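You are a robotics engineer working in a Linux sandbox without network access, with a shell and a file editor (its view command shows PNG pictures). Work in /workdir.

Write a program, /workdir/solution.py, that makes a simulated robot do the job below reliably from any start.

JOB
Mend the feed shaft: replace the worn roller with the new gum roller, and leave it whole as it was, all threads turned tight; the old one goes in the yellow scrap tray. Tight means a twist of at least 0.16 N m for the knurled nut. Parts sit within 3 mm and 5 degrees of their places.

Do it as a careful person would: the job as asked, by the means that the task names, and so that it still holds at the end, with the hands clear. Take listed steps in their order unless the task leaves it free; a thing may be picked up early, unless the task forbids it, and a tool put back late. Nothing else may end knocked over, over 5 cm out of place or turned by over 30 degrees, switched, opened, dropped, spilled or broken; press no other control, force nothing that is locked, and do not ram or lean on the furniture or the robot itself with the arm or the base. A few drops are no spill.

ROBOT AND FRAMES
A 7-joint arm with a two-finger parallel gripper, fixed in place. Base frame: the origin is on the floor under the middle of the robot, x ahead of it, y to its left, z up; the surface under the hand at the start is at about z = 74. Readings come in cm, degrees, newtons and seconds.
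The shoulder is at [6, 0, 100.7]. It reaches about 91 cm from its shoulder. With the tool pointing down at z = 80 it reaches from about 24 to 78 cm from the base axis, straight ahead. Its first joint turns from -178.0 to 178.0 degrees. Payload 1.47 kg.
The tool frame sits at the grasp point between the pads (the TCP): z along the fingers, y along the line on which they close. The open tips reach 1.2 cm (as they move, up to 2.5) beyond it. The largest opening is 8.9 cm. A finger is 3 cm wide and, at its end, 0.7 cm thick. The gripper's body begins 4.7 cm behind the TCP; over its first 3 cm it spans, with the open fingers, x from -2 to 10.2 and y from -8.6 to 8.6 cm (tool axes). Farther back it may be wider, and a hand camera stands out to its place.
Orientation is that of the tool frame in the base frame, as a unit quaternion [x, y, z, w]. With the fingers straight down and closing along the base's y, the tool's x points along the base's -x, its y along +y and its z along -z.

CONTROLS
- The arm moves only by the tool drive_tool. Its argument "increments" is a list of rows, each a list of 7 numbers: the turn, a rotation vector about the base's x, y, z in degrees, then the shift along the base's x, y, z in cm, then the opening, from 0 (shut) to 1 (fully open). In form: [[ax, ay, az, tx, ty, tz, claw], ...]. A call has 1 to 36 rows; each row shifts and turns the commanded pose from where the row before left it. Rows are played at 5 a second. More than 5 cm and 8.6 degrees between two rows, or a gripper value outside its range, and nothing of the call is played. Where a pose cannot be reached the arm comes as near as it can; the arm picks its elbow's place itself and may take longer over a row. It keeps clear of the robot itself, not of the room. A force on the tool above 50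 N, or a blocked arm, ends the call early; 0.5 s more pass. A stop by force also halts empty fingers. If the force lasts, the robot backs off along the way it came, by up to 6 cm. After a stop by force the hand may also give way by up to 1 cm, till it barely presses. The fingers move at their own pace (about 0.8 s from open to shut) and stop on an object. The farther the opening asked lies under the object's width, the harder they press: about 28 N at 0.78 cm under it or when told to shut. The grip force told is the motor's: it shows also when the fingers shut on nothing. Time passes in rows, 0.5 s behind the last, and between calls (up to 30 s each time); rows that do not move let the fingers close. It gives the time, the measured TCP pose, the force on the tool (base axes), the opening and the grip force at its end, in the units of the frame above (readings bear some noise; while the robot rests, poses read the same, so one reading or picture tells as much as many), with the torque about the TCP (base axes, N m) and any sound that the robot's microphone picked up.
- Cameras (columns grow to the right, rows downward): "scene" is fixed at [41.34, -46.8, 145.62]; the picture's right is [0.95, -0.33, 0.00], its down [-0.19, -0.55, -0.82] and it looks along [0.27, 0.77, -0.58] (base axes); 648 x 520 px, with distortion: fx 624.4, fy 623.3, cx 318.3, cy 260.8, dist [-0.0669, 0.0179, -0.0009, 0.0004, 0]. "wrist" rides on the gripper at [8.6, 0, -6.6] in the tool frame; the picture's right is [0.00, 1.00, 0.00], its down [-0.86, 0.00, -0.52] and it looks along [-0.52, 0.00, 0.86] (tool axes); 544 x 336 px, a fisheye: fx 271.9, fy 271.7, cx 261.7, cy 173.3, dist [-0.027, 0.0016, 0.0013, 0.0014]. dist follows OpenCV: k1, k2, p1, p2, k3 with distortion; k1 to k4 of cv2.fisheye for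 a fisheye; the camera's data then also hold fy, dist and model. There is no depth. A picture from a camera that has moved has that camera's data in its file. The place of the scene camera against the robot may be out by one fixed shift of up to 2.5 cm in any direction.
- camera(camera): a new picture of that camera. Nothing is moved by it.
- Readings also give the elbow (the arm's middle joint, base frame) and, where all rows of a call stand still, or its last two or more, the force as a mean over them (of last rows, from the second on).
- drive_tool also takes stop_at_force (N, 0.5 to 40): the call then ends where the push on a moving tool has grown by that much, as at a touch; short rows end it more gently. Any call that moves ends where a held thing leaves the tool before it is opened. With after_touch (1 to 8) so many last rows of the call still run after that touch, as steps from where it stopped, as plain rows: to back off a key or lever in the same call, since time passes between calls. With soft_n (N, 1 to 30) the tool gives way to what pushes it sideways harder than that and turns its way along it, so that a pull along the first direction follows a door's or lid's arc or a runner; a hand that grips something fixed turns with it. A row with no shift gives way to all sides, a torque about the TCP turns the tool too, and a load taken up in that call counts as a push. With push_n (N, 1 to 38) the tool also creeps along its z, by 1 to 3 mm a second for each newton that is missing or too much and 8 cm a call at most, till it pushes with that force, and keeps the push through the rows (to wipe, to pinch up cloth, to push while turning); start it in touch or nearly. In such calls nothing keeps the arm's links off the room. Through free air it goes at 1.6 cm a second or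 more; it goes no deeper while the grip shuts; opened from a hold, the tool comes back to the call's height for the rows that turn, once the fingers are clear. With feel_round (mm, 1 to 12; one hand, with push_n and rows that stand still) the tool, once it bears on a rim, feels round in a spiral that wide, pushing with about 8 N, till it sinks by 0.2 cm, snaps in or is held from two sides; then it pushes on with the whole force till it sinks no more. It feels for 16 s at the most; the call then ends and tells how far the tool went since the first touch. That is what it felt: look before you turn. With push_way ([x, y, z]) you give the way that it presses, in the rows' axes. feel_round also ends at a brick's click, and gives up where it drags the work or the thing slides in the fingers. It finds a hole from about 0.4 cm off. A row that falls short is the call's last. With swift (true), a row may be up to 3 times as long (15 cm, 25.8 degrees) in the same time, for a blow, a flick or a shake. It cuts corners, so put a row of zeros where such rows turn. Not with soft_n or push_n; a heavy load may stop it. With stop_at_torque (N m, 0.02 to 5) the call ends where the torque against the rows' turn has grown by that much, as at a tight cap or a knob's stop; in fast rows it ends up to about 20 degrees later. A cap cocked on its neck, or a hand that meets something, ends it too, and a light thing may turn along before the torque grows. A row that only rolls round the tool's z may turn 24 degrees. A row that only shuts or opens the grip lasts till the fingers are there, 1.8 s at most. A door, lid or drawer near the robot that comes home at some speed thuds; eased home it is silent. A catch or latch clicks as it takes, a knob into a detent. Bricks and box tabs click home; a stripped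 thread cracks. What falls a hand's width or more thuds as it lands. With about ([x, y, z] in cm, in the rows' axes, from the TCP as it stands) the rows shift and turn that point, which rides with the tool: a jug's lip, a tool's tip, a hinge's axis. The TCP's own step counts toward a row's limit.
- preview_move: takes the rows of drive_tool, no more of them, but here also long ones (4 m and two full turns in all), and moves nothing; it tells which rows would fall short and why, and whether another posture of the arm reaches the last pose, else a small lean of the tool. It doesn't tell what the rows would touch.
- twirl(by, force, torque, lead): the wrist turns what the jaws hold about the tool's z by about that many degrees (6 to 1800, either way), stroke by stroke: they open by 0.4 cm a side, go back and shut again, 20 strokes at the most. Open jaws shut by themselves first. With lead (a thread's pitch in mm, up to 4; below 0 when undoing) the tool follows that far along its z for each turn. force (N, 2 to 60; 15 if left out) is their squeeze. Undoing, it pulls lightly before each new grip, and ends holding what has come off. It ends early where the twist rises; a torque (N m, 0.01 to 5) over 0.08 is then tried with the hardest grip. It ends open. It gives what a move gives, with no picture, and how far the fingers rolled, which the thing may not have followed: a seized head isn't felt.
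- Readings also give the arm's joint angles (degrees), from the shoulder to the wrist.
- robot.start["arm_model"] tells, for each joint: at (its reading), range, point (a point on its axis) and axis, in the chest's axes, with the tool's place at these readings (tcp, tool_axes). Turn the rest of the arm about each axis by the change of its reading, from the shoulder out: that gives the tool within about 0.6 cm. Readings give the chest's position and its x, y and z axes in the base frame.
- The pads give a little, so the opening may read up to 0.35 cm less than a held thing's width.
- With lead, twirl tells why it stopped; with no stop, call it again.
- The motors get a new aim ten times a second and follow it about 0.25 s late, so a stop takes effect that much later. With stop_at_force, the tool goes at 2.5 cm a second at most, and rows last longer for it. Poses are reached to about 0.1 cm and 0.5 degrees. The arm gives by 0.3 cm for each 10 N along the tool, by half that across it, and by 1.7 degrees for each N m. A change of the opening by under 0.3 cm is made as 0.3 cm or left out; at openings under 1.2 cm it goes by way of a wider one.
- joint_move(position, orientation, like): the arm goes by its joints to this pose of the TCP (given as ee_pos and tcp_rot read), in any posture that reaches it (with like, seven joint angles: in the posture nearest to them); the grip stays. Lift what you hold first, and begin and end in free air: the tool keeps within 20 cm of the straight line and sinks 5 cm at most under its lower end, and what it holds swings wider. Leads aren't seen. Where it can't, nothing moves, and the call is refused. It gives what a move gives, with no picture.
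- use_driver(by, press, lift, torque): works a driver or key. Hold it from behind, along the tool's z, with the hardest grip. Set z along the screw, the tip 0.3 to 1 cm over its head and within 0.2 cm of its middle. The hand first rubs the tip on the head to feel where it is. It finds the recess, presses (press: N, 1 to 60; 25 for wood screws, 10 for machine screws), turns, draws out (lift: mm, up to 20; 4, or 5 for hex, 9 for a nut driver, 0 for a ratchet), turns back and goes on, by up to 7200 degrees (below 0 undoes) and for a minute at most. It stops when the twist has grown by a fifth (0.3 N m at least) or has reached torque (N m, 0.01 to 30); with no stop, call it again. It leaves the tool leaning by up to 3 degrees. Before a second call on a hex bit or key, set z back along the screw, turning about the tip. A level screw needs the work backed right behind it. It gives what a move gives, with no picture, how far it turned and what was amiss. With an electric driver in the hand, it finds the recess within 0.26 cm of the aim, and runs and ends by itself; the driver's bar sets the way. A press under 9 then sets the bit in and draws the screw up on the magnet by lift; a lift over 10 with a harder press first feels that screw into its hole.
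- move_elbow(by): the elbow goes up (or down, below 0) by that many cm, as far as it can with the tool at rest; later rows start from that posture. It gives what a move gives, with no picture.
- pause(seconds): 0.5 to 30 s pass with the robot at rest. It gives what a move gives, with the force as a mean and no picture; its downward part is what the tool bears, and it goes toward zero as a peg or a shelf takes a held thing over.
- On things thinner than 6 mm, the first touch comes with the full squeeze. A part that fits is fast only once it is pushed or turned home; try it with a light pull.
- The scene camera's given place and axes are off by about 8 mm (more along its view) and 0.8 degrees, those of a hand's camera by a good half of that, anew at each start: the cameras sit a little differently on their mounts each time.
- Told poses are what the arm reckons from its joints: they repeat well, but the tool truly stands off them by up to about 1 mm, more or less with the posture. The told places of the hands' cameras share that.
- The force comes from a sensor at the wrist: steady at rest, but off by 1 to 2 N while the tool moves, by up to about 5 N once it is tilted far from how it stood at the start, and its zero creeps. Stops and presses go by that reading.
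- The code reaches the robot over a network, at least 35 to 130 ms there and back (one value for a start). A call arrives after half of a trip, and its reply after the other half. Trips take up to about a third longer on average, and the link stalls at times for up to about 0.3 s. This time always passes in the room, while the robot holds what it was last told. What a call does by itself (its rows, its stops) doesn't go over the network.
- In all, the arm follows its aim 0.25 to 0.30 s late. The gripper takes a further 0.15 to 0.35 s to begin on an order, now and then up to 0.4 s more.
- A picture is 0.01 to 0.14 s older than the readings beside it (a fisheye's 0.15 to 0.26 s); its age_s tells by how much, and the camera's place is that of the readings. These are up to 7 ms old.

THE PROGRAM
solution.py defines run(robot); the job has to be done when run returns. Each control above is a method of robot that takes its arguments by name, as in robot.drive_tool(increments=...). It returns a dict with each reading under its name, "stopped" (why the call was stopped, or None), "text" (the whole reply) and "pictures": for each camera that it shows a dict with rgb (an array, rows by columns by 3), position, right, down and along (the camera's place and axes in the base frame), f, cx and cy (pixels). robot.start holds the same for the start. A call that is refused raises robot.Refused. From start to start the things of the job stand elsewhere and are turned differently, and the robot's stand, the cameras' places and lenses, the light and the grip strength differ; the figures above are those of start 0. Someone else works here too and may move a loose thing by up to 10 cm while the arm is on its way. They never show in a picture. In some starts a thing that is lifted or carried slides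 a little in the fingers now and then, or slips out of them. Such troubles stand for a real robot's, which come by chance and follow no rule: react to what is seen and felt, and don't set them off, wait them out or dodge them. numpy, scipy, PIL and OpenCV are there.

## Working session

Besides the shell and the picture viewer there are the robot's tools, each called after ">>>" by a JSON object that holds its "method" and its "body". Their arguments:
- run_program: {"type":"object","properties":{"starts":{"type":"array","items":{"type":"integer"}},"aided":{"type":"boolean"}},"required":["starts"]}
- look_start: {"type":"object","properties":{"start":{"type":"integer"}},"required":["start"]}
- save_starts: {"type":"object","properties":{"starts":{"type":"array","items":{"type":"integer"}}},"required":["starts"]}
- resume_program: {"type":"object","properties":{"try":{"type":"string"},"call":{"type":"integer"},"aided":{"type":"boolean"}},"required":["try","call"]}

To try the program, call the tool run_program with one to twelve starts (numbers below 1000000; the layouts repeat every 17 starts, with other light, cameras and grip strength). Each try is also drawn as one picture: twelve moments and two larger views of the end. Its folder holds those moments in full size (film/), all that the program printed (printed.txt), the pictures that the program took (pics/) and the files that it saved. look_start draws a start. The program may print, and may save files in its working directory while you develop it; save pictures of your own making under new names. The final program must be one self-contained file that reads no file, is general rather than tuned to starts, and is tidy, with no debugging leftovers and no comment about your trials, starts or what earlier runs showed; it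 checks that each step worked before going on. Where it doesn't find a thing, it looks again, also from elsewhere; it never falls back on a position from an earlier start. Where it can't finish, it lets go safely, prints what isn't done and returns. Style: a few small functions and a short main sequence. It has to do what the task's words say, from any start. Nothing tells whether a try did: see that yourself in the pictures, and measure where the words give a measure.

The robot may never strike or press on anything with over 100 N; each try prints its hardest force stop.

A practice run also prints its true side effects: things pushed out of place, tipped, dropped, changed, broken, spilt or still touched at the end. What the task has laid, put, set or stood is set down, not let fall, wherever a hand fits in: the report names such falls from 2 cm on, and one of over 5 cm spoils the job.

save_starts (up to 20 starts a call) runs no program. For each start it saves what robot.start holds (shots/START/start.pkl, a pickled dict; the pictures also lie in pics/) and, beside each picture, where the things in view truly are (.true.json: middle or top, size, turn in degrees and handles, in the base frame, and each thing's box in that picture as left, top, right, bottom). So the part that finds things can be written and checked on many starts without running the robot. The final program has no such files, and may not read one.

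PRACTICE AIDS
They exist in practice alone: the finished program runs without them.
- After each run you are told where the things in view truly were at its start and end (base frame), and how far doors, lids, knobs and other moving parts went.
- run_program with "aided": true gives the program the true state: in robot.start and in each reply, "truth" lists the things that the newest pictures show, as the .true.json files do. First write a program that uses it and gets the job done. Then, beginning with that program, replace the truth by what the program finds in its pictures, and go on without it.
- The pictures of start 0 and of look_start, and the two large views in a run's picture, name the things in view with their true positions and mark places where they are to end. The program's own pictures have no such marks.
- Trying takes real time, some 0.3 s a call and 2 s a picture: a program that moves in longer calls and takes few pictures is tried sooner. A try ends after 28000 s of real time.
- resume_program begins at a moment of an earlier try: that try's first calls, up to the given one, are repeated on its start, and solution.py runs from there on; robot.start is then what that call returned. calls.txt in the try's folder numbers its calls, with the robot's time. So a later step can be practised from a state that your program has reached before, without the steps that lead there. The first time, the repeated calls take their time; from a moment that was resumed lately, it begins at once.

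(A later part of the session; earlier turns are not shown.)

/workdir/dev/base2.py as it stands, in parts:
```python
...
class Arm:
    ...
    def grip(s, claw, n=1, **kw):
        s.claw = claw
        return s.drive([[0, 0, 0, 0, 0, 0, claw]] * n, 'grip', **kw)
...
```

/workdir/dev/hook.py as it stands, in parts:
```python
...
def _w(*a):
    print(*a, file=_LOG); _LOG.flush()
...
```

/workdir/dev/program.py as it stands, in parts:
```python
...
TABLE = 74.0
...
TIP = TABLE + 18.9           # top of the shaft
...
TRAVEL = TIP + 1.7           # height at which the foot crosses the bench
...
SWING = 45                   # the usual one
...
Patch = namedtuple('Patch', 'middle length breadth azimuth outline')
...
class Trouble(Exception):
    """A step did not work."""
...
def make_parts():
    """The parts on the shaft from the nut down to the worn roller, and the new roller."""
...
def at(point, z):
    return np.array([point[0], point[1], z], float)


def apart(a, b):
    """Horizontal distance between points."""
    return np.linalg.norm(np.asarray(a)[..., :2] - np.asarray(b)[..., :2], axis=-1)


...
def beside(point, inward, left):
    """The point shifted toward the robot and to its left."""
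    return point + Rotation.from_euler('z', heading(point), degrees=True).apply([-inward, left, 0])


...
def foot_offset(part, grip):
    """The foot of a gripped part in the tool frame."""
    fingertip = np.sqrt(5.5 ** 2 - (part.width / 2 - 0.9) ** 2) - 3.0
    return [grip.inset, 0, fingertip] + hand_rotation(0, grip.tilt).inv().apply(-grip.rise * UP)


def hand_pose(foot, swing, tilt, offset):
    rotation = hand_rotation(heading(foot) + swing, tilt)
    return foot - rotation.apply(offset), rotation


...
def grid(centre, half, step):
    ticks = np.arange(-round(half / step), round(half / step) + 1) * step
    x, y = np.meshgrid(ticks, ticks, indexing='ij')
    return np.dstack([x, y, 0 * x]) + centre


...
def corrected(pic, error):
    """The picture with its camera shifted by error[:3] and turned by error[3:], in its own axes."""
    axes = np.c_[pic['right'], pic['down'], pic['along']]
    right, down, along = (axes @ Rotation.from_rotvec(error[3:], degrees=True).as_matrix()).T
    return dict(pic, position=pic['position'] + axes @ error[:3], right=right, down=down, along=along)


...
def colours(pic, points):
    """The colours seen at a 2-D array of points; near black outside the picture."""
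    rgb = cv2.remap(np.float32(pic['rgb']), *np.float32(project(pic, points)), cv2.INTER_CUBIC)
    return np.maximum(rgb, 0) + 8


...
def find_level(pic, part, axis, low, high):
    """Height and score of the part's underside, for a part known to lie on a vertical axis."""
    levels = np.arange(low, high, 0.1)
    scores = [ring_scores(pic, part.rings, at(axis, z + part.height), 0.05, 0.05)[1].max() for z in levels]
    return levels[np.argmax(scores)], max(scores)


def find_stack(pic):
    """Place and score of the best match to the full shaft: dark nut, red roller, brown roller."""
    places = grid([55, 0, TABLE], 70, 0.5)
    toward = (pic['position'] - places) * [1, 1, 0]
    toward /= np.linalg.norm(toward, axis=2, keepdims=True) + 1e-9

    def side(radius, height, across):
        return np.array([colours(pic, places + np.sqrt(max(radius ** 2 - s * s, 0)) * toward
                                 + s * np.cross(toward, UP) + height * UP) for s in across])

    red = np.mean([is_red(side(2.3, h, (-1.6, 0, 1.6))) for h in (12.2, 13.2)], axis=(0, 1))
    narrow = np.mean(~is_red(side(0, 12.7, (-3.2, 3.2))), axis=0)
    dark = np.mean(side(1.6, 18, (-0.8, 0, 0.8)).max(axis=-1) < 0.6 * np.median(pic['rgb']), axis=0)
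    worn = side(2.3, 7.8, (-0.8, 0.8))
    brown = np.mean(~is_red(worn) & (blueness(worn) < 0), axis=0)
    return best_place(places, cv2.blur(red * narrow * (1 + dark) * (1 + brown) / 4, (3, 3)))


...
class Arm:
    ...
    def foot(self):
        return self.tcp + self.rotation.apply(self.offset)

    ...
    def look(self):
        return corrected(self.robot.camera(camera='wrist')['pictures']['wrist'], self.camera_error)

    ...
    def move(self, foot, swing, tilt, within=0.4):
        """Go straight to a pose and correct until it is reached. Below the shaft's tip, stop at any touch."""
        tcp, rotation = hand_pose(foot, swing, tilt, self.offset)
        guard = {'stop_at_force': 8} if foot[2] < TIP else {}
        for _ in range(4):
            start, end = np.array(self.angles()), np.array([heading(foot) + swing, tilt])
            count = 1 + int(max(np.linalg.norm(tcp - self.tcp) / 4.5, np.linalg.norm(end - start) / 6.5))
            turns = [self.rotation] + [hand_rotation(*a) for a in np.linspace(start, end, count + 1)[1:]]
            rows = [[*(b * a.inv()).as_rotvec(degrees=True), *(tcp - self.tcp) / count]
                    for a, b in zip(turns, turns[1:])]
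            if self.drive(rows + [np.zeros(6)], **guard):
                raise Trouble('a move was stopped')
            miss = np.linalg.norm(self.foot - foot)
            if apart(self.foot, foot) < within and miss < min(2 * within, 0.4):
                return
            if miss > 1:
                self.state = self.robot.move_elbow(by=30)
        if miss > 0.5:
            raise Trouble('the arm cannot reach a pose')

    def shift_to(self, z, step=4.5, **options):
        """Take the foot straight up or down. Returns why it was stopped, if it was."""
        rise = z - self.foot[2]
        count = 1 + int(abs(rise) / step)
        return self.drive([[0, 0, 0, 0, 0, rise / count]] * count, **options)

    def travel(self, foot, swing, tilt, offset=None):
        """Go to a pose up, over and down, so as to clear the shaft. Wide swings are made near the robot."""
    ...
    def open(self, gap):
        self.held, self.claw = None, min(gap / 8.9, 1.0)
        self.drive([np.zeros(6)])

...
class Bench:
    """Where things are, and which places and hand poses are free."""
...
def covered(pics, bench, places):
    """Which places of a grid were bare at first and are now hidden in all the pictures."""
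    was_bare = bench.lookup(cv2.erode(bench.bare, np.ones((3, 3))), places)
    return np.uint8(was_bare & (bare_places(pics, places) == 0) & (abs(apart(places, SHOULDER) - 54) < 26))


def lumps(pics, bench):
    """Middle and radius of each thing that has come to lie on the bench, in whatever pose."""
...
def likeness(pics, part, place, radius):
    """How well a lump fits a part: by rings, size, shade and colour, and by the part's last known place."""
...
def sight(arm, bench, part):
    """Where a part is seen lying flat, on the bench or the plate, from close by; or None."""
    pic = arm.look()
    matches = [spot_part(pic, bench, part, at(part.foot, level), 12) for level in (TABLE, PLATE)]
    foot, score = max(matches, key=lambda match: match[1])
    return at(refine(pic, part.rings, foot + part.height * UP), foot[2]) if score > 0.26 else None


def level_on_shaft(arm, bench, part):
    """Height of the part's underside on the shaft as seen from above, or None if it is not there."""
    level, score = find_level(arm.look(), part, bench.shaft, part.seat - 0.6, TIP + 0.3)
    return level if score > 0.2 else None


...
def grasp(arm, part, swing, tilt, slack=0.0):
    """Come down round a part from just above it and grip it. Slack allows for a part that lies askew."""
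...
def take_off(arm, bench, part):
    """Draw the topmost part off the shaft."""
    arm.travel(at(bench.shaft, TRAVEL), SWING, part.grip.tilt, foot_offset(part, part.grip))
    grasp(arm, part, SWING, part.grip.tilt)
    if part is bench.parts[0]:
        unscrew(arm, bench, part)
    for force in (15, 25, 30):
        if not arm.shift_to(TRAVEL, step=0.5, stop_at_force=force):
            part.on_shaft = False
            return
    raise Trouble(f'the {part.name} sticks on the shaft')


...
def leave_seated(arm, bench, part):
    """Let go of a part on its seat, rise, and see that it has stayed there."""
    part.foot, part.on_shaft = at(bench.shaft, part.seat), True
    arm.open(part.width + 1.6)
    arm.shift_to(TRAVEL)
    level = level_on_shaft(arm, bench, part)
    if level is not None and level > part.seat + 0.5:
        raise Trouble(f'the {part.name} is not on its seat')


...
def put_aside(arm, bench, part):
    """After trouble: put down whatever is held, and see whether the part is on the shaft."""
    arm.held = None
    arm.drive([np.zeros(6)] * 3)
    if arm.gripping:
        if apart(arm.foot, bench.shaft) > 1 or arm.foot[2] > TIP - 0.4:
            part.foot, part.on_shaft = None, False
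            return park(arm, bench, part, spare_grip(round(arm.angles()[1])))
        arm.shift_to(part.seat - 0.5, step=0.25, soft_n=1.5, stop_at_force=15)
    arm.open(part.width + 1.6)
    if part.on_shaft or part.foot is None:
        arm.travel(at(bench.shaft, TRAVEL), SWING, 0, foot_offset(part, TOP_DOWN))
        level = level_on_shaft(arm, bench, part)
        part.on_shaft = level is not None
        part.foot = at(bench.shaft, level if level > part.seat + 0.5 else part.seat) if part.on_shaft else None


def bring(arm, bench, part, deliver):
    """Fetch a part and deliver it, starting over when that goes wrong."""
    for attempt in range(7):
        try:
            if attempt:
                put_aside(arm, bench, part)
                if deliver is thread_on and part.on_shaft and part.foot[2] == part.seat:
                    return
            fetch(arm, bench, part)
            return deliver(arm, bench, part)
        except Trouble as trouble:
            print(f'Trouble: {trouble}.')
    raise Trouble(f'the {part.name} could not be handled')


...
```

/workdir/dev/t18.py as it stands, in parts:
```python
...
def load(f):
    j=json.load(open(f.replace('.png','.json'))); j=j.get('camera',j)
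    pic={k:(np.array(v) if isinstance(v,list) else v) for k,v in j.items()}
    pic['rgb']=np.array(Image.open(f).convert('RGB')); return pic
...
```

View /workdir/pics/m1.png

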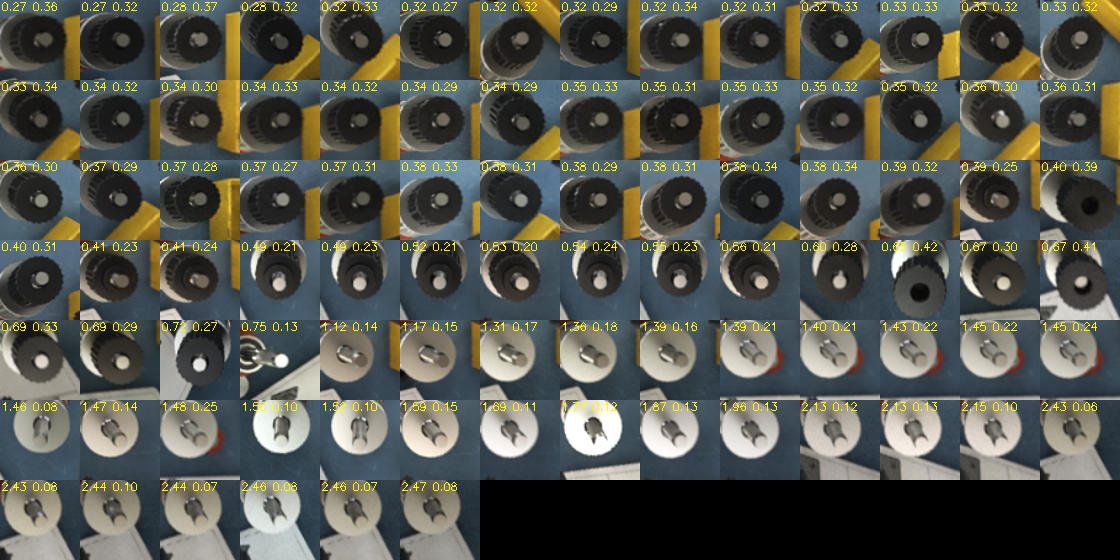

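```bash
cd /workdir && cp dev/program.py dev/program_024.py && python3 - <<'E'
p='dev/program.py'
s=open(p).read()
def rep(old,new):
    global s
    assert s.count(old)==1, old
    s=s.replace(old,new)
rep('''def find_stack(pic):
''','''def shows_nut(pic, tip):
    """Whether the nut's dark face is round the shaft's tip. By its rings alone, a bare tip looks much the same."""
    square = grid(tip, 1.4, 0.1)
    face = colours(pic, square)[abs(apart(square, tip) - 1.05) < 0.25]
    return np.median(face) < 0.9 * np.median(pic['rgb'])


def find_stack(pic):
''')
rep('''    level, score = find_level(arm.look(), part, bench.shaft, part.seat - 0.6, TIP + 0.3)
    return level if score > 0.2 else None
''','''    pic = arm.look()
    level, score = find_level(pic, part, bench.shaft, part.seat - 0.6, TIP + 0.3)
    there = shows_nut(pic, bench.shaft) if part is bench.parts[0] else score > 0.2
    return level if there else None
''')
rep('''    arm.travel(at(bench.shaft, TRAVEL), SWING, part.grip.tilt, foot_offset(part, part.grip))
    grasp(arm, part, SWING, part.grip.tilt)
''','''    bench.tried.append((part.foot, part.grip.tilt, SWING))
    arm.travel(at(bench.shaft, TRAVEL), SWING, part.grip.tilt, foot_offset(part, part.grip))
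    grasp(arm, part, SWING, part.grip.tilt)
    bench.tried.clear()
''')
rep('''    """After trouble: put down whatever is held, and see whether the part is on the shaft."""''',
    '''    """After trouble: put down whatever is held, and see whether the part is on the shaft, unless twice missed there."""''')
rep('''        level = level_on_shaft(arm, bench, part)
        part.on_shaft = level is not None
''','''        level = level_on_shaft(arm, bench, part) if len(bench.tried) < 2 else None
        part.on_shaft = level is not None
''')
rep('''                if deliver is thread_on and part.on_shaft and part.foot[2] == part.seat:
                    return
''','')
rep('for attempt in range(7):','for attempt in range(10):')
rep('''        tcp, rotation = hand_pose(foot, swing, tilt, self.offset)
        guard''','''        tcp, _ = hand_pose(foot, swing, tilt, self.offset)
        guard''')
s=s.replace('''    """After trouble: put down whatever is held, and see whether the part is on the shaft, unless twice missed there."""''',
'''    """After trouble: put down what is held, and look for the part on the shaft unless twice missed there."""''')
open(p,'w').write(s)
print(max(len(l) for l in s.splitlines()))
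E
cat dev/inject.py; sed -n '/^def put_aside/,/^def withdraw/p' dev/program.py
```

```text
120

# ================= development only: leave parts in awkward poses =================
_DONE = {}
_KINDS = ['tip', 'tip', 'tip', 'open', 'rim', 'plate', 'behind', 'beside']
_RATE = 0.3
def _inject(real):
    def f(arm, bench, part, *more):
        key = (real.__name__, part.name)
        if key in _DONE or more: return real(arm, bench, part, *more)
        rng = np.random.default_rng(abs(int(bench.shaft[0] * 1000 + bench.shaft[1] * 77777)) + len(_DONE))
        kind = _DONE[key] = rng.choice(_KINDS) if rng.random() < _RATE * (2 if 'nut' in part.name else 1) else 'none'
        if kind == 'none': return real(arm, bench, part)
        tilt = part.grip.tilt; along = Rotation.from_euler('z', bench.tray.azimuth, degrees=True)
        _w('INJECT', part.name, kind); bench.tried.clear()
        arm.held = None
        a = rng.uniform(0, 6.28); way = np.array([np.cos(a), np.sin(a), 0])
        def roomy(spot):
            part.foot = spot
            try: g, sw = bench.best_grip(part, [spare_grip(tilt)], lambda room, g, s: min(room, 2) - abs(s - 45) / 1000)
            except Trouble: sw = None
            part.foot = None
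            return sw
        if kind == 'tip':
            arm.travel(at(bench.shaft + rng.uniform(0.6, 7) * way, TRAVEL), SWING, tilt)
        elif kind == 'open':
            arm.travel(at(bench.free_spot(part, [part.grip]), TRAVEL), SWING, tilt - rng.uniform(0, 40))
        elif kind == 'rim':
            spot = bench.free_spot(part, [part.grip]); t = max(tilt - 90, -78); sw = rng.uniform(120, 240)
            arm.travel(at(spot, TABLE + 12), sw, tilt - 50); arm.move(at(spot, TABLE + 10), sw, t)
            arm.shift_to(TABLE + 1.5, step=0.3, stop_at_force=4)
        elif kind == 'plate':
            local = [(4.4, 0), (6.8, 0), (0, 4.8), (6.3, 3.5)][rng.integers(4)]
            cands = [bench.shaft + along.apply([sx * local[0], sy * local[1], 0]) for sx in (-1, 1) for sy in (-1, 1)]
            cands.sort(key=lambda c: apart(c, SHOULDER)); part.foot = at(cands[rng.integers(2)], PLATE)
            spot = part.foot
            try: g, sw = bench.best_grip(part, [spare_grip(35 if tilt else 25)], lambda room, g, s: room)
            except Trouble: part.foot = None; arm.held = part; return real(arm, bench, part)
            part.foot = None
            if tilt: arm.travel(at(spot, TABLE + 8), sw, 35); arm.shift_to(PLATE + 0.8, step=0.3, stop_at_force=4)
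            else: arm.travel(at(spot, TABLE + 9), sw, 25); arm.shift_to(PLATE + 1.5, step=0.3, stop_at_force=4)
        elif kind == 'behind':
            spot = at(beside(bench.shaft, -rng.uniform(6, 10), rng.choice([-1, 1]) * rng.uniform(5, 9)), TABLE)
            sw = roomy(spot); arm.travel(at(spot, TABLE + 6 if sw else TRAVEL), sw or 45, tilt)
        elif kind == 'beside':
            others = [p.foot for p in bench.loose(without=part) if p.name != 'worn roller'] or [bench.free_spot(part, [part.grip])]
            spot = others[rng.integers(len(others))] + rng.uniform(2, 5) * way
            sw = roomy(spot); arm.travel(at(spot, TABLE + 7 if sw else TRAVEL), sw or 45, tilt)
        arm.open(part.width + 1.5); arm.shift_to(TRAVEL); arm.robot.pause(seconds=2); arm.look()
        raise Trouble(f'INJECTED {kind} {part.name}')
    f.__name__ = real.__name__
    return f
find_bore, park, scrap = _inject(find_bore), _inject(park), _inject(scrap)
def put_aside(arm, bench, part):
    """After trouble: put down what is held, and look for the part on the shaft unless twice missed there."""
    arm.held = None
    arm.drive([np.zeros(6)] * 3)
    if arm.gripping:
        if apart(arm.foot, bench.shaft) > 1 or arm.foot[2] > TIP - 0.4:
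            part.foot, part.on_shaft = None, False
            return park(arm, bench, part, spare_grip(round(arm.angles()[1])))
        arm.shift_to(part.seat - 0.5, step=0.25, soft_n=1.5, stop_at_force=15)
    arm.open(part.width + 1.6)
    if part.on_shaft or part.foot is None:
        arm.travel(at(bench.shaft, TRAVEL), SWING, 0, foot_offset(part, TOP_DOWN))
        level = level_on_shaft(arm, bench, part) if len(bench.tried) < 2 else None
        part.on_shaft = level is not None
        part.foot = at(bench.shaft, level if level > part.seat + 0.5 else part.seat) if part.on_shaft else None


def bring(arm, bench, part, deliver):
    """Fetch a part and deliver it, starting over when that goes wrong."""
    for attempt in range(10):
        try:
            if attempt:
                put_aside(arm, bench, part)
            fetch(arm, bench, part)
            return deliver(arm, bench, part)
        except Trouble as trouble:
            print(f'Trouble: {trouble}.')
    raise Trouble(f'the {part.name} could not be handled')


def withdraw(arm):
```

```bash
cd /workdir && cat > dev/inject2.py <<'E'

# ================= development only: let parts slip on or right beside the shaft =================
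_DONE = set()
def _slip(arm, part, what):
    _w('INJECT', part.name, what)
    arm.open(part.width + 1.0); arm.robot.pause(seconds=2)
    raise Trouble(f'INJECTED {what} {part.name}')
def _first(bench, key, rate):
    if key in _DONE: return False
    _DONE.add(key)
    return np.random.default_rng(abs(int(bench.shaft[0] * 1000 + bench.shaft[1] * 77777)) + len(_DONE)).random() < rate
_find_bore, _park = find_bore, park
def find_bore(arm, bench, part):
    _find_bore(arm, bench, part)
    if _first(bench, ('on', part.name), 0.5): _slip(arm, part, 'on shaft')
def park(arm, bench, part, *grips):
    if not grips and _first(bench, ('off', part.name), 0.8 if 'nut' in part.name else 0.25):
        if 'nut' in part.name:
            arm.travel(at(beside(bench.shaft, 10, -3), TABLE + 6), SWING, 0); _slip(arm, part, 'beside')
        arm.shift_to(TIP - 1.5, step=0.25, soft_n=1.5, stop_at_force=10); _slip(arm, part, 'back on shaft')
    return _park(arm, bench, part, *grips)
E
cat dev/program.py dev/hook.py dev/inject2.py > solution.py && python3 -c "import solution" && rm -f log.txt
```

```text
(no output)
```

>>> {"method": "run_program", "body": {"starts": [1140,201,202,203,204,205], "aided": true}}

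```text
start 1140: the program ran to its end; ended at 1274 s after 436 calls; force stops 0; side effects: none; picture: runs/025_start1140/film.png
truly, at the start (base frame, cm): shaft bearing middle [61.0, 0.0, 78.5], turned -90.0 degrees; brass spacer middle [61.0, 0.0, 79.9], turned -90.0 degrees; gum roller middle [69.4, 10.5, 75.4], turned -114.0 degrees; grooved pulley middle [61.0, 0.0, 84.4], turned -90.0 degrees; gum roller middle [61.0, 0.0, 86.7], turned -90.0 degrees; shaft bearing middle [61.0, 0.0, 88.6], turned -90.0 degrees; timing pulley middle [61.0, 0.0, 90.2], turned -90.0 degrees; knurled nut middle [61.0, 0.0, 92.0], turned -90.0 degrees; worn roller middle [61.0, 0.0, 82.1], turned -90.0 degrees; yellow scrap tray top [62.0, 26.0, 74.4], turned -90.0 degrees
truly, at the end (base frame, cm): shaft bearing middle [61.0, 0.0, 78.5], turned -90.0 degrees; brass spacer middle [61.0, 0.0, 79.9], turned -90.0 degrees; gum roller middle [61.0, 0.0, 82.1], turned -166.0 degrees; grooved pulley middle [61.0, 0.0, 84.4], turned -120.0 degrees; gum roller middle [61.0, 0.0, 86.7], turned -84.0 degrees; shaft bearing middle [61.0, 0.0, 88.6], turned -90.0 degrees; timing pulley middle [61.0, 0.0, 90.2], turned -90.0 degrees; knurled nut middle [61.0, 0.0, 92.0], turned -132.0 degrees; worn roller middle [62.2, 26.2, 75.8], turned 55.0 degrees; yellow scrap tray top [62.0, 26.0, 74.4], turned -90.0 degrees; scrap tray middle [62.0, 26.0, 75.7], turned -90.0 degrees; leaflet middle [86.5, 6.8, 87.3], turned -89.0 degrees
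Trouble: INJECTED beside knurled nut.
Trouble: the worn roller is not properly in the fingers.
Trouble: INJECTED on shaft new roller.
Trouble: the grooved pulley is not properly in the fingers.
Trouble: INJECTED on shaft grooved pulley.
Trouble: INJECTED on shaft gum roller.
Trouble: INJECTED on shaft timing pulley.
Trouble: INJECTED on shaft knurled nut.
Done: the roller is replaced and the nut is tight.

start 201: the program ran to its end; ended at 946 s after 300 calls; force stops 0; side effects: none; picture: runs/025_start201/film.png
truly, at the start (base frame, cm): shaft bearing middle [61.0, 5.0, 78.5], turned -90.0 degrees; brass spacer middle [61.0, 5.0, 79.9], turned -90.0 degrees; gum roller middle [53.9, -8.9, 75.4], turned -28.0 degrees; grooved pulley middle [61.0, 5.0, 84.4], turned -90.0 degrees; gum roller middle [61.0, 5.0, 86.7], turned -90.0 degrees; shaft bearing middle [61.0, 5.0, 88.6], turned -90.0 degrees; timing pulley middle [61.0, 5.0, 90.2], turned -90.0 degrees; knurled nut middle [61.0, 5.0, 92.0], turned -90.0 degrees; worn roller middle [61.0, 5.0, 82.1], turned -90.0 degrees; yellow scrap tray top [62.0, 31.0, 74.4], turned -90.0 degrees
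truly, at the end (base frame, cm): shaft bearing middle [61.0, 5.0, 78.5], turned -90.0 degrees; brass spacer middle [61.0, 5.0, 79.9], turned -90.0 degrees; gum roller middle [61.0, 5.0, 82.1], turned -11.0 degrees; grooved pulley middle [61.0, 5.0, 84.4], turned -91.0 degrees; gum roller middle [61.0, 5.0, 86.7], turned -91.0 degrees; shaft bearing middle [61.0, 5.0, 88.6], turned -105.0 degrees; timing pulley middle [61.0, 5.0, 90.2], turned -79.0 degrees; knurled nut middle [61.0, 5.0, 92.0], turned 14.0 degrees; worn roller middle [62.0, 30.7, 75.8], turned -67.0 degrees; yellow scrap tray top [62.0, 31.0, 74.4], turned -90.0 degrees; scrap tray middle [62.0, 31.0, 75.7], turned -90.0 degrees; leaflet middle [89.1, 0.5, 87.3], turned -91.0 degrees
Trouble: INJECTED back on shaft bearing.
Trouble: INJECTED on shaft bearing.
Trouble: the fingers missed the timing pulley.
Done: the roller is replaced and the nut is tight.

start 202: the program ran to its end; ended at 1062 s after 462 calls; force stops 0; side effects: none; picture: runs/025_start202/film.png
truly, at the start (base frame, cm): shaft bearing middle [71.0, -5.0, 78.5], turned -90.0 degrees; brass spacer middle [71.0, -5.0, 79.9], turned -90.0 degrees; gum roller middle [57.5, -15.6, 75.4], turned -48.0 degrees; grooved pulley middle [71.0, -5.0, 84.4], turned -90.0 degrees; gum roller middle [71.0, -5.0, 86.7], turned -90.0 degrees; shaft bearing middle [71.0, -5.0, 88.6], turned -90.0 degrees; timing pulley middle [71.0, -5.0, 90.2], turned -90.0 degrees; knurled nut middle [71.0, -5.0, 92.0], turned -90.0 degrees; worn roller middle [71.0, -5.0, 82.1], turned -90.0 degrees; yellow scrap tray top [72.0, 21.0, 74.4], turned -90.0 degrees
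truly, at the end (base frame, cm): shaft bearing middle [71.0, -5.0, 78.5], turned -90.0 degrees; brass spacer middle [71.0, -5.0, 79.9], turned -90.0 degrees; gum roller middle [71.0, -5.0, 82.1], turned -36.0 degrees; grooved pulley middle [71.0, -5.0, 84.4], turned -86.0 degrees; gum roller middle [71.0, -5.0, 86.7], turned 39.0 degrees; shaft bearing middle [57.5, 1.3, 74.5], turned -87.0 degrees; timing pulley middle [66.5, -17.0, 75.0], turned -101.0 degrees; knurled nut middle [59.3, -5.5, 75.6], turned 39.0 degrees; worn roller middle [72.0, 20.7, 75.8], turned -68.0 degrees; yellow scrap tray top [72.1, 21.0, 74.4], turned -90.0 degrees
Trouble: INJECTED back on shaft grooved pulley.
Trouble: the gum roller is not properly in the fingers.
Trouble: the fingers missed the gum roller.
Trouble: INJECTED on shaft gum roller.
Trouble: the gum roller is not on its seat.
Trouble: the bearing is not where it seemed to be.
Trouble: a move was stopped.
Trouble: the hand cannot get at the bearing.
Trouble: the bearing is not where it seemed to be.
Trouble: the bearing is not where it seemed to be.
Trouble: the hand cannot get at the bearing.
Trouble: the bearing is not where it seemed to be.
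Trouble: the hand cannot get at the bearing.
Trouble: the hand cannot get at the bearing.
Trouble: the hand cannot get at the bearing.
Stopped: the bearing could not be handled. Not done: thread on the bearing; thread on the timing pulley; screw on the knurled nut

start 203: the program ran to its end; ended at 1277 s after 439 calls; force stops 0; side effects: none; picture: runs/025_start203/film.png
truly, at the start (base frame, cm): shaft bearing middle [61.0, 25.0, 78.5], turned -90.0 degrees; brass spacer middle [61.0, 25.0, 79.9], turned -90.0 degrees; gum roller middle [62.8, 7.5, 75.4], turned -132.0 degrees; grooved pulley middle [61.0, 25.0, 84.4], turned -90.0 degrees; gum roller middle [61.0, 25.0, 86.7], turned -90.0 degrees; shaft bearing middle [61.0, 25.0, 88.6], turned -90.0 degrees; timing pulley middle [61.0, 25.0, 90.2], turned -90.0 degrees; knurled nut middle [61.0, 25.0, 92.0], turned -90.0 degrees; worn roller middle [61.0, 25.0, 82.1], turned -90.0 degrees; yellow scrap tray top [62.0, 51.0, 74.4], turned -90.0 degrees
truly, at the end (base frame, cm): shaft bearing middle [61.0, 25.0, 78.5], turned -91.0 degrees; brass spacer middle [61.0, 25.0, 79.9], turned -91.0 degrees; gum roller middle [61.0, 25.0, 82.1], turned -116.0 degrees; grooved pulley middle [61.0, 25.0, 84.4], turned -78.0 degrees; gum roller middle [61.0, 25.0, 86.7], turned -91.0 degrees; shaft bearing middle [61.0, 25.0, 88.6], turned -101.0 degrees; timing pulley middle [61.0, 25.0, 90.2], turned -13.0 degrees; knurled nut middle [61.0, 25.0, 92.0], turned -93.0 degrees; worn roller middle [62.5, 50.5, 75.8], turned -75.0 degrees; yellow scrap tray top [62.0, 51.0, 74.4], turned -90.0 degrees; leaflet middle [84.3, 11.4, 87.3], turned -94.0 degrees; scrap tray middle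 [62.0, 51.0, 75.7], turned -90.0 degrees
Trouble: INJECTED beside knurled nut.
Trouble: INJECTED back on shaft bearing.
Trouble: INJECTED back on shaft grooved pulley.
Trouble: INJECTED on shaft grooved pulley.
Trouble: INJECTED on shaft gum roller.
Trouble: INJECTED on shaft bearing.
Trouble: the timing pulley is not properly in the fingers.
Trouble: INJECTED on shaft knurled nut.
Done: the roller is replaced and the nut is tight.

start 204: the program ran to its end; ended at 1040 s after 307 calls; force stops 0; side effects: none; picture: runs/025_start204/film.png
truly, at the start (base frame, cm): shaft bearing middle [66.0, 20.0, 78.5], turned -90.0 degrees; brass spacer middle [66.0, 20.0, 79.9], turned -90.0 degrees; gum roller middle [56.4, 22.4, 75.4], turned -96.0 degrees; grooved pulley middle [66.0, 20.0, 84.4], turned -90.0 degrees; gum roller middle [66.0, 20.0, 86.7], turned -90.0 degrees; shaft bearing middle [66.0, 20.0, 88.6], turned -90.0 degrees; timing pulley middle [66.0, 20.0, 90.2], turned -90.0 degrees; knurled nut middle [66.0, 20.0, 92.0], turned -90.0 degrees; worn roller middle [66.0, 20.0, 82.1], turned -90.0 degrees; yellow scrap tray top [67.0, 46.0, 74.4], turned -90.0 degrees
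truly, at the end (base frame, cm): shaft bearing middle [66.0, 20.0, 78.5], turned -90.0 degrees; brass spacer middle [66.0, 20.0, 79.9], turned -90.0 degrees; gum roller middle [66.0, 20.0, 82.1], turned -102.0 degrees; grooved pulley middle [66.0, 20.0, 84.4], turned -83.0 degrees; gum roller middle [66.0, 20.0, 86.7], turned -88.0 degrees; shaft bearing middle [66.0, 20.0, 88.6], turned -90.0 degrees; timing pulley middle [66.0, 20.0, 90.2], turned -90.0 degrees; knurled nut middle [66.0, 20.0, 92.0], turned -77.0 degrees; worn roller middle [67.3, 45.6, 75.8], turned -71.0 degrees; yellow scrap tray top [67.0, 46.0, 74.4], turned -90.0 degrees; leaflet middle [91.1, 10.0, 87.3], turned -75.0 degrees; scrap tray middle [67.0, 46.0, 75.7], turned -90.0 degrees
Trouble: INJECTED beside knurled nut.
Trouble: INJECTED on shaft knurled nut.
Done: the roller is replaced and the nut is tight.

start 205: the program ran to its end; ended at 1162 s after 357 calls; force stops 0; side effects: none; picture: runs/025_start205/film.png
truly, at the start (base frame, cm): shaft bearing middle [61.0, 0.0, 78.5], turned -90.0 degrees; brass spacer middle [61.0, 0.0, 79.9], turned -90.0 degrees; gum roller middle [69.4, 10.5, 75.4], turned -114.0 degrees; grooved pulley middle [61.0, 0.0, 84.4], turned -90.0 degrees; gum roller middle [61.0, 0.0, 86.7], turned -90.0 degrees; shaft bearing middle [61.0, 0.0, 88.6], turned -90.0 degrees; timing pulley middle [61.0, 0.0, 90.2], turned -90.0 degrees; knurled nut middle [61.0, 0.0, 92.0], turned -90.0 degrees; worn roller middle [61.0, 0.0, 82.1], turned -90.0 degrees; yellow scrap tray top [62.0, 26.0, 74.4], turned -90.0 degrees
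truly, at the end (base frame, cm): shaft bearing middle [61.0, 0.0, 78.5], turned -91.0 degrees; brass spacer middle [61.0, 0.0, 79.9], turned -91.0 degrees; gum roller middle [61.0, 0.0, 82.1], turned -170.0 degrees; grooved pulley middle [61.0, 0.0, 84.4], turned -91.0 degrees; gum roller middle [61.0, 0.0, 86.7], turned -89.0 degrees; shaft bearing middle [61.0, 0.0, 88.6], turned -103.0 degrees; timing pulley middle [61.0, 0.0, 90.2], turned -90.0 degrees; knurled nut middle [61.0, 0.0, 92.0], turned -122.0 degrees; worn roller middle [62.2, 25.9, 75.8], turned -67.0 degrees; yellow scrap tray top [62.1, 26.0, 74.4], turned -90.0 degrees; scrap tray middle [62.1, 26.0, 75.7], turned -90.0 degrees; leaflet middle [86.5, 6.8, 87.3], turned -89.0 degrees
Trouble: INJECTED beside knurled nut.
Trouble: INJECTED back on shaft bearing.
Trouble: INJECTED on shaft new roller.
Trouble: the fingers missed the knurled nut.
Trouble: INJECTED on shaft knurled nut.
Done: the roller is replaced and the nut is tight.
```

```bash
cd /workdir && grep -n 'bring\|= sight\|^!! \|stock \[\|lay_flat\|grasp\|set_down\|left the tool\|find_level\|approach\|camera pic' runs/025_start202/log.txt | grep -v '!! fetch\|!! pick_up\|!! close_in\|!! choose' | awk '/set_down/{print;next} /bring gum roller thread_on/{f=1} f' | awk '/camera pic/{sub(/^[0-9]*:#[0-9]* camera /,""); c=$0; next} {print $0 (c!="" && (/sight|find_level|stock/) ? "   <" c ">" : "")}' | sed -E 's/ q\[[^]]*\]//; s/\([0-9.]+s\)//' | cut -c1-330 | head -75
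```

```text
67:>>> set_down knurled nut [60.39, -6.6, 74.0] 335 0
93:>>> set_down timing pulley [66.39, -17.1, 74.0] 45 0
116:>>> set_down bearing [57.39, 0.9, 74.0] 45 0
139:>>> set_down gum roller [51.39, -5.1, 74.0] 45 0
185:>>> set_down grooved pulley [64.89, -26.1, 74.0] 45 35
208:>>> set_down worn roller [71.9, 20.56, 74.0] 45 35
297:> bring gum roller thread_on
301:>>>> approach gum roller (0,0,1.00) 45
310:  = sight  -> [51.48, -5.12, 74.0]    <pic21 [([71.0, -5.0, 82.1], 0), ([51.5, -5.0, 75.4], 0)]>
316:  = sight  -> [51.53, -5.15, 74.0]    <pic22 [([71.0, -5.0, 82.1], 0), ([51.5, -5.0, 75.4], 0)]>
319:>>>> grasp gum roller 45 0 0.00
329:#186 t574.9 drive 6r [19.41,-0.02,0.01]  foot[65.62,-5.14,94.56] lean-0.0,-0.3 F[-1.2,0.2,0.2] w1.4 stopped in row 4: the held thing left the tool; the commanded pose is now the measured one {'heard': 'thud'}
330:!! find_bore Trouble('the gum roller is not properly in the fingers')
331:!! thread_on Trouble('the gum roller is not properly in the fingers')
338:  = find_level pic23 gum roller [70.89, -5.1, 92.9] 84.70 93.20 -> (91.40,0.04)    <pic23 [([71.0, -5.0, 82.1], 0), ([55.3, 0.5, 76.1], 32)]>
363:  stock [('knurled nut', '[60.41, -6.67, 74.0]'), ('timing pulley', '[66.69, -17.1, 74.0]'), ('bearing', '[33.69, 17.1, 74.0]'), ('gum roller', '[55.29, 0.3, 74.0]'), ('worn roller', '[72.09, 20.9, 74.0]')]   <pic28 [([71.0, -5.0, 82.1], 0), ([55.3, 0.5, 76.1], 32)]>
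366:>>>> approach gum roller (0,0,1.00) 45
376:  = sight  -> [54.77, 0.35, 74.0]    <pic29 [([71.0, -5.0, 82.1], 0), ([55.3, 0.5, 76.1], 32)]>
382:  = sight  -> [54.77, 0.37, 74.0]    <pic30 [([71.0, -5.0, 82.1], 0), ([55.3, 0.5, 76.1], 32)]>
385:>>>> grasp gum roller 45 0 0.00
391:!! grasp Trouble('the fingers missed the gum roller')
402:>>>> set_down gum roller [57.39, -14.1, 74.0] 45 0
410:>>>> approach gum roller (0,0,1.00) 45
419:  = sight  -> [58.55, -14.04, 74.0]    <pic32 [([71.0, -5.0, 82.1], 0), ([58.6, -13.9, 75.4], 0)]>
425:  = sight  -> [58.6, -13.99, 74.0]    <pic33 [([71.0, -5.0, 82.1], 0), ([58.6, -13.9, 75.4], 0)]>
428:>>>> grasp gum roller 45 0 0.00
444:!! thread_on Trouble('INJECTED on shaft gum roller')
452:  = find_level pic34 gum roller [70.89, -5.1, 92.9] 84.70 93.20 -> (85.30,0.35)    <pic34 [([71.0, -5.0, 82.1], 0), ([71.0, -5.0, 86.7], 0)]>
457:>>>> grasp gum roller 45 0
474:  = find_level pic35 gum roller [70.89, -5.1, 92.9] 84.70 93.20 -> (86.00,0.30)    <pic35 [([71.0, -5.0, 82.1], 0), ([71.0, -5.0, 86.7], 0)]>
476:!! leave_seated Trouble('the gum roller is not on its seat')
477:!! thread_on Trouble('the gum roller is not on its seat')
485:  = find_level pic36 gum roller [70.89, -5.1, 92.9] 84.70 93.20 -> (85.30,0.35)    <pic36 [([71.0, -5.0, 82.1], 0), ([71.0, -5.0, 86.7], 0)]>
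490:>>>> grasp gum roller 45 0
508:  = find_level pic37 gum roller [70.89, -5.1, 92.9] 84.70 93.20 -> (85.70,0.31)    <pic37 [([71.0, -5.0, 82.1], 0), ([71.0, -5.0, 86.7], 0)]>
510:> bring bearing thread_on
514:>>>> approach bearing (12,0.24,0.60) 145
547:  stock [('knurled nut', '[57.49, 1.1, 74.0]'), ('timing pulley', '[66.69, -17.1, 74.0]'), ('bearing', '[33.89, 13.5, 74.0]'), ('worn roller', '[72.09, 20.9, 74.0]')]   <pic43 [([57.5, 1.3, 74.5], 0)]>
550:>>>> approach bearing (35,0.70,0.60) 175
558:>>> lay_flat bearing [33.89, 13.5, 74.0]
564:!! lay_flat Trouble('the bearing is not where it seemed to be')
572:>>>> approach bearing (12,0.24,0.60) 165
607:  stock [('knurled nut', '[57.49, 0.9, 74.0]'), ('timing pulley', '[66.69, -17.1, 74.0]'), ('bearing', '[73.89, -1.2, 75.0]'), ('worn roller', '[72.09, 20.9, 74.0]')]   <pic51 [([57.5, 1.3, 74.5], 0)]>
610:>>>> approach bearing (-55,-1.10,0.60) 105
616:!! approach Trouble('a move was stopped')
652:  stock [('knurled nut', '[57.49, 1.1, 74.0]'), ('timing pulley', '[66.69, -17.3, 74.0]'), ('bearing', '[77.19, -5.7, 75.0]'), ('worn roller', '[72.09, 20.9, 74.0]')]   <pic56 [([57.5, 1.3, 74.5], 0)]>
682:  stock [('knurled nut', '[57.49, 1.1, 74.0]'), ('timing pulley', '[66.69, -17.1, 74.0]'), ('bearing', '[72.49, 19.3, 74.0]'), ('worn roller', '[71.49, 21.5, 74.0]')]   <pic61 [([57.5, 1.3, 74.5], 0)]>
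685:>>>> approach bearing (-20,-0.40,0.60) 105
695:>>> lay_flat bearing [72.49, 19.3, 74.0]
703:!! lay_flat Trouble('the bearing is not where it seemed to be')
730:  stock [('knurled nut', '[57.49, 1.1, 74.0]'), ('timing pulley', '[66.69, -17.1, 74.0]'), ('bearing', '[72.09, 22.1, 74.0]'), ('worn roller', '[71.49, 21.5, 74.0]')]   <pic68 [([57.5, 1.3, 74.5], 0)]>
733:>>>> approach bearing (12,0.24,0.60) 35
743:>>> lay_flat bearing [72.09, 22.1, 74.0]
751:!! lay_flat Trouble('the bearing is not where it seemed to be')
783:  stock [('knurled nut', '[57.49, 1.1, 74.0]'), ('timing pulley', '[66.69, -17.1, 74.0]'), ('bearing', '[73.79, -1.3, 75.0]'), ('worn roller', '[71.49, 21.5, 74.0]')]   <pic75 [([57.5, 1.3, 74.5], 0)]>
818:  stock [('knurled nut', '[57.49, 1.1, 74.0]'), ('timing pulley', '[66.69, -17.3, 74.0]'), ('bearing', '[73.39, -9.5, 75.0]'), ('worn roller', '[71.49, 21.5, 74.0]')]   <pic80 [([57.5, 1.3, 74.5], 0)]>
821:>>>> approach bearing (-55,-1.10,0.60) 265
831:>>> lay_flat bearing [73.39, -9.5, 75.0]
839:!! lay_flat Trouble('the bearing is not where it seemed to be')
871:  stock [('knurled nut', '[57.49, 1.1, 74.0]'), ('timing pulley', '[66.69, -17.3, 74.0]'), ('bearing', '[77.29, -5.7, 75.0]'), ('worn roller', '[71.49, 21.5, 74.0]')]   <pic87 [([57.5, 1.3, 74.5], 0)]>
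906:  stock [('knurled nut', '[57.49, 1.1, 74.0]'), ('timing pulley', '[66.69, -17.3, 74.0]'), ('bearing', '[77.19, -5.7, 75.0]'), ('worn roller', '[71.49, 21.5, 74.0]')]   <pic92 [([57.5, 1.3, 74.5], 0)]>
941:  stock [('knurled nut', '[57.69, 1.1, 74.0]'), ('timing pulley', '[66.69, -17.3, 74.0]'), ('bearing', '[77.29, -5.7, 75.0]'), ('worn roller', '[71.49, 21.5, 74.0]')]   <pic97 [([57.5, 1.3, 74.5], 0)]>
946:!! bring Trouble('the bearing could not be handled')
```

```bash
cd /workdir && cat > dev/t19.py <<'E'
import sys, pickle, glob, re, os; sys.path.insert(0,'/workdir/dev')
from program import *
def stocks(run):
    """yield (line no, lost name, pics, bench with priors, truth) for each take_stock in a log"""
    L=pickle.load(open(f'/workdir/runs/{run}/log.pkl','rb')); lines=open(f'/workdir/runs/{run}/log.txt').read().split('\n')
    if not L['bench']: return
    parts=make_parts(); by={p.name:p for p in parts}; nums=[]; cur=None
    b=Bench.__new__(Bench); b.parts=parts; b.shaft=L['bench']['shaft']; b.places=grid(at(b.shaft,TABLE),50,0.5); b.bare=L['bench']['bare']; b.top=L['bench']['top']; b.tray=Patch(*L['bench']['tray']); b.blocked=[]; b.tried=[]
    vec=lambda s: np.array(eval(re.search(r'\[[-0-9., ]+\]',s).group(0)))
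    for i,l in enumerate(lines):
        if l.startswith('  = search_roller') or (l.startswith('  = spot_part') and 'new roller' in l and by['new roller'].foot is None and cur is None and ' 45 ->' in l and float(l.split(',')[-1].split(')')[0])>0.3): by['new roller'].foot=vec(l.split('->')[1])
        m=re.match(r'> bring (.*) (park|scrap|thread_on|screw_on)',l)
        if m:
            if cur is not None and how in('thread_on',): cur.on_shaft=True; cur.foot=at(b.shaft,cur.seat)
            cur,how=by[m.group(1)],m.group(2)
        m=re.match(r'>+ set_down ([a-z ]+) \[',l)
        if m: by[m.group(1)].foot=vec(l); by[m.group(1)].on_shaft=False
        if re.match(r'>+ (find_bore|park|scrap) ',l): cur.foot=None; cur.on_shaft=False
        if re.match(r'>+ take_stock',l): nums=[]; start=i; cur.on_shaft=False
        m=re.search(r'camera pic(\d+)',l)
        if m: nums.append(int(m.group(1)))
        if l.startswith('  stock [') or l.startswith('!! take_stock'):
            P=[L['pics'][n] for n in nums[-5:]]
            pics=[corrected(dict(p['pic'],rgb=cv2.imdecode(p['pic']['rgb'],1)),p['err']) for p in P]
            truth={(t['name'],tuple(t['centre'])):t for p in P for t in (p['truth'] or []) if 'centre' in t}
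            if len(pics)==5: yield i+1,cur,pics,b,list(truth.values())
            if l.startswith('  stock ['):
                for n,f in eval(l[8:]): by[n].foot=None if f=='None' else np.array(eval(f))
if __name__=='__main__':
    tiles=[]
    for n,(i,lost,pics,b,truth) in enumerate(stocks(sys.argv[1])):
        if n>=int(sys.argv[2]): break
        parts=[p for p in b.parts if not p.on_shaft]; found=list(lumps(pics,b))
        print('line',i,'lost',lost.name,[(t['name'],t['centre'],t['tilt']) for t in truth if apart(t['centre'],b.shaft)>1 and 'tray' not in t['name'] and 'leaf' not in t['name']])
        print(' '*24,[p.name[:6] for p in parts])
        for place,r in found: print(np.round(place[:2],1),'%.1f'%r,[round(float(likeness(pics,p,place,r)),2) for p in parts])
        g=grid(at(beside(b.shaft,16,3),TABLE+1),26,0.2)
        tiles.append(np.hstack([colours(pics[k],g) for k in (0,1,4)]+[np.dstack([covered(pics,b,g)*255]*3)]))
    cv2.imwrite('/workdir/pics/m1.png',np.vstack(tiles)[...,::-1].clip(0,255).astype('uint8'))
E
python3 dev/t19.py 025_start202 2; grep -h -A6 'leave_seated' runs/02[0-5]*/log.txt | grep find_level | sed -E 's/.*pic[0-9]+ ([a-z ]+) \[.*\] ([0-9.]+) 93.20 -> \(([0-9.]+),(.*)\).*/\2 \3 \4/' | awk '$3>0.2{d=$2-$1-0.6; h[sprintf("%.1f",d)]++} END{for(k in h) print k,h[k]}' | sort -n | tr '\n' ';'
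```

```text
line 363 lost gum roller [('gum roller', [55.3, 0.5, 76.1], 32), ('shaft bearing', [57.6, 1.1, 74.5], 0), ('timing pulley', [66.5, -17.0, 75.0], 0), ('knurled nut', [59.3, -5.5, 75.6], 90), ('worn roller', [72.0, 20.7, 75.8], 0)]
                         ['knurle', 'timing', 'bearin', 'gum ro', 'worn r']
[55.3  0.3] 2.4 [-0.72, -0.5, -0.44, 0.31, -0.41]
[ 66.7 -17.1] 2.1 [-0.2, 0.46, -0.24, -0.29, 0.03]
[33.7 17.1] 0.8 [-0.34, -0.35, -0.22, -0.65, -0.37]
line 547 lost bearing [('shaft bearing', [57.5, 1.3, 74.5], 0), ('timing pulley', [66.5, -17.0, 75.0], 0), ('knurled nut', [59.3, -5.5, 75.6], 90), ('worn roller', [72.0, 20.7, 75.8], 0)]
                         ['knurle', 'timing', 'bearin', 'worn r']
[ 66.7 -17.1] 2.1 [-0.2, 0.48, -0.25, 0.04]
[57.5  1.1] 1.3 [0.09, -0.18, 0.19, -0.09]
-0.6 1;-0.5 6;-0.4 6;-0.3 13;-0.2 45;-0.1 72;-0.0 42;0.0 12;0.1 33;0.2 7;0.3 3;0.4 1;0.5 1;0.7 1;
```

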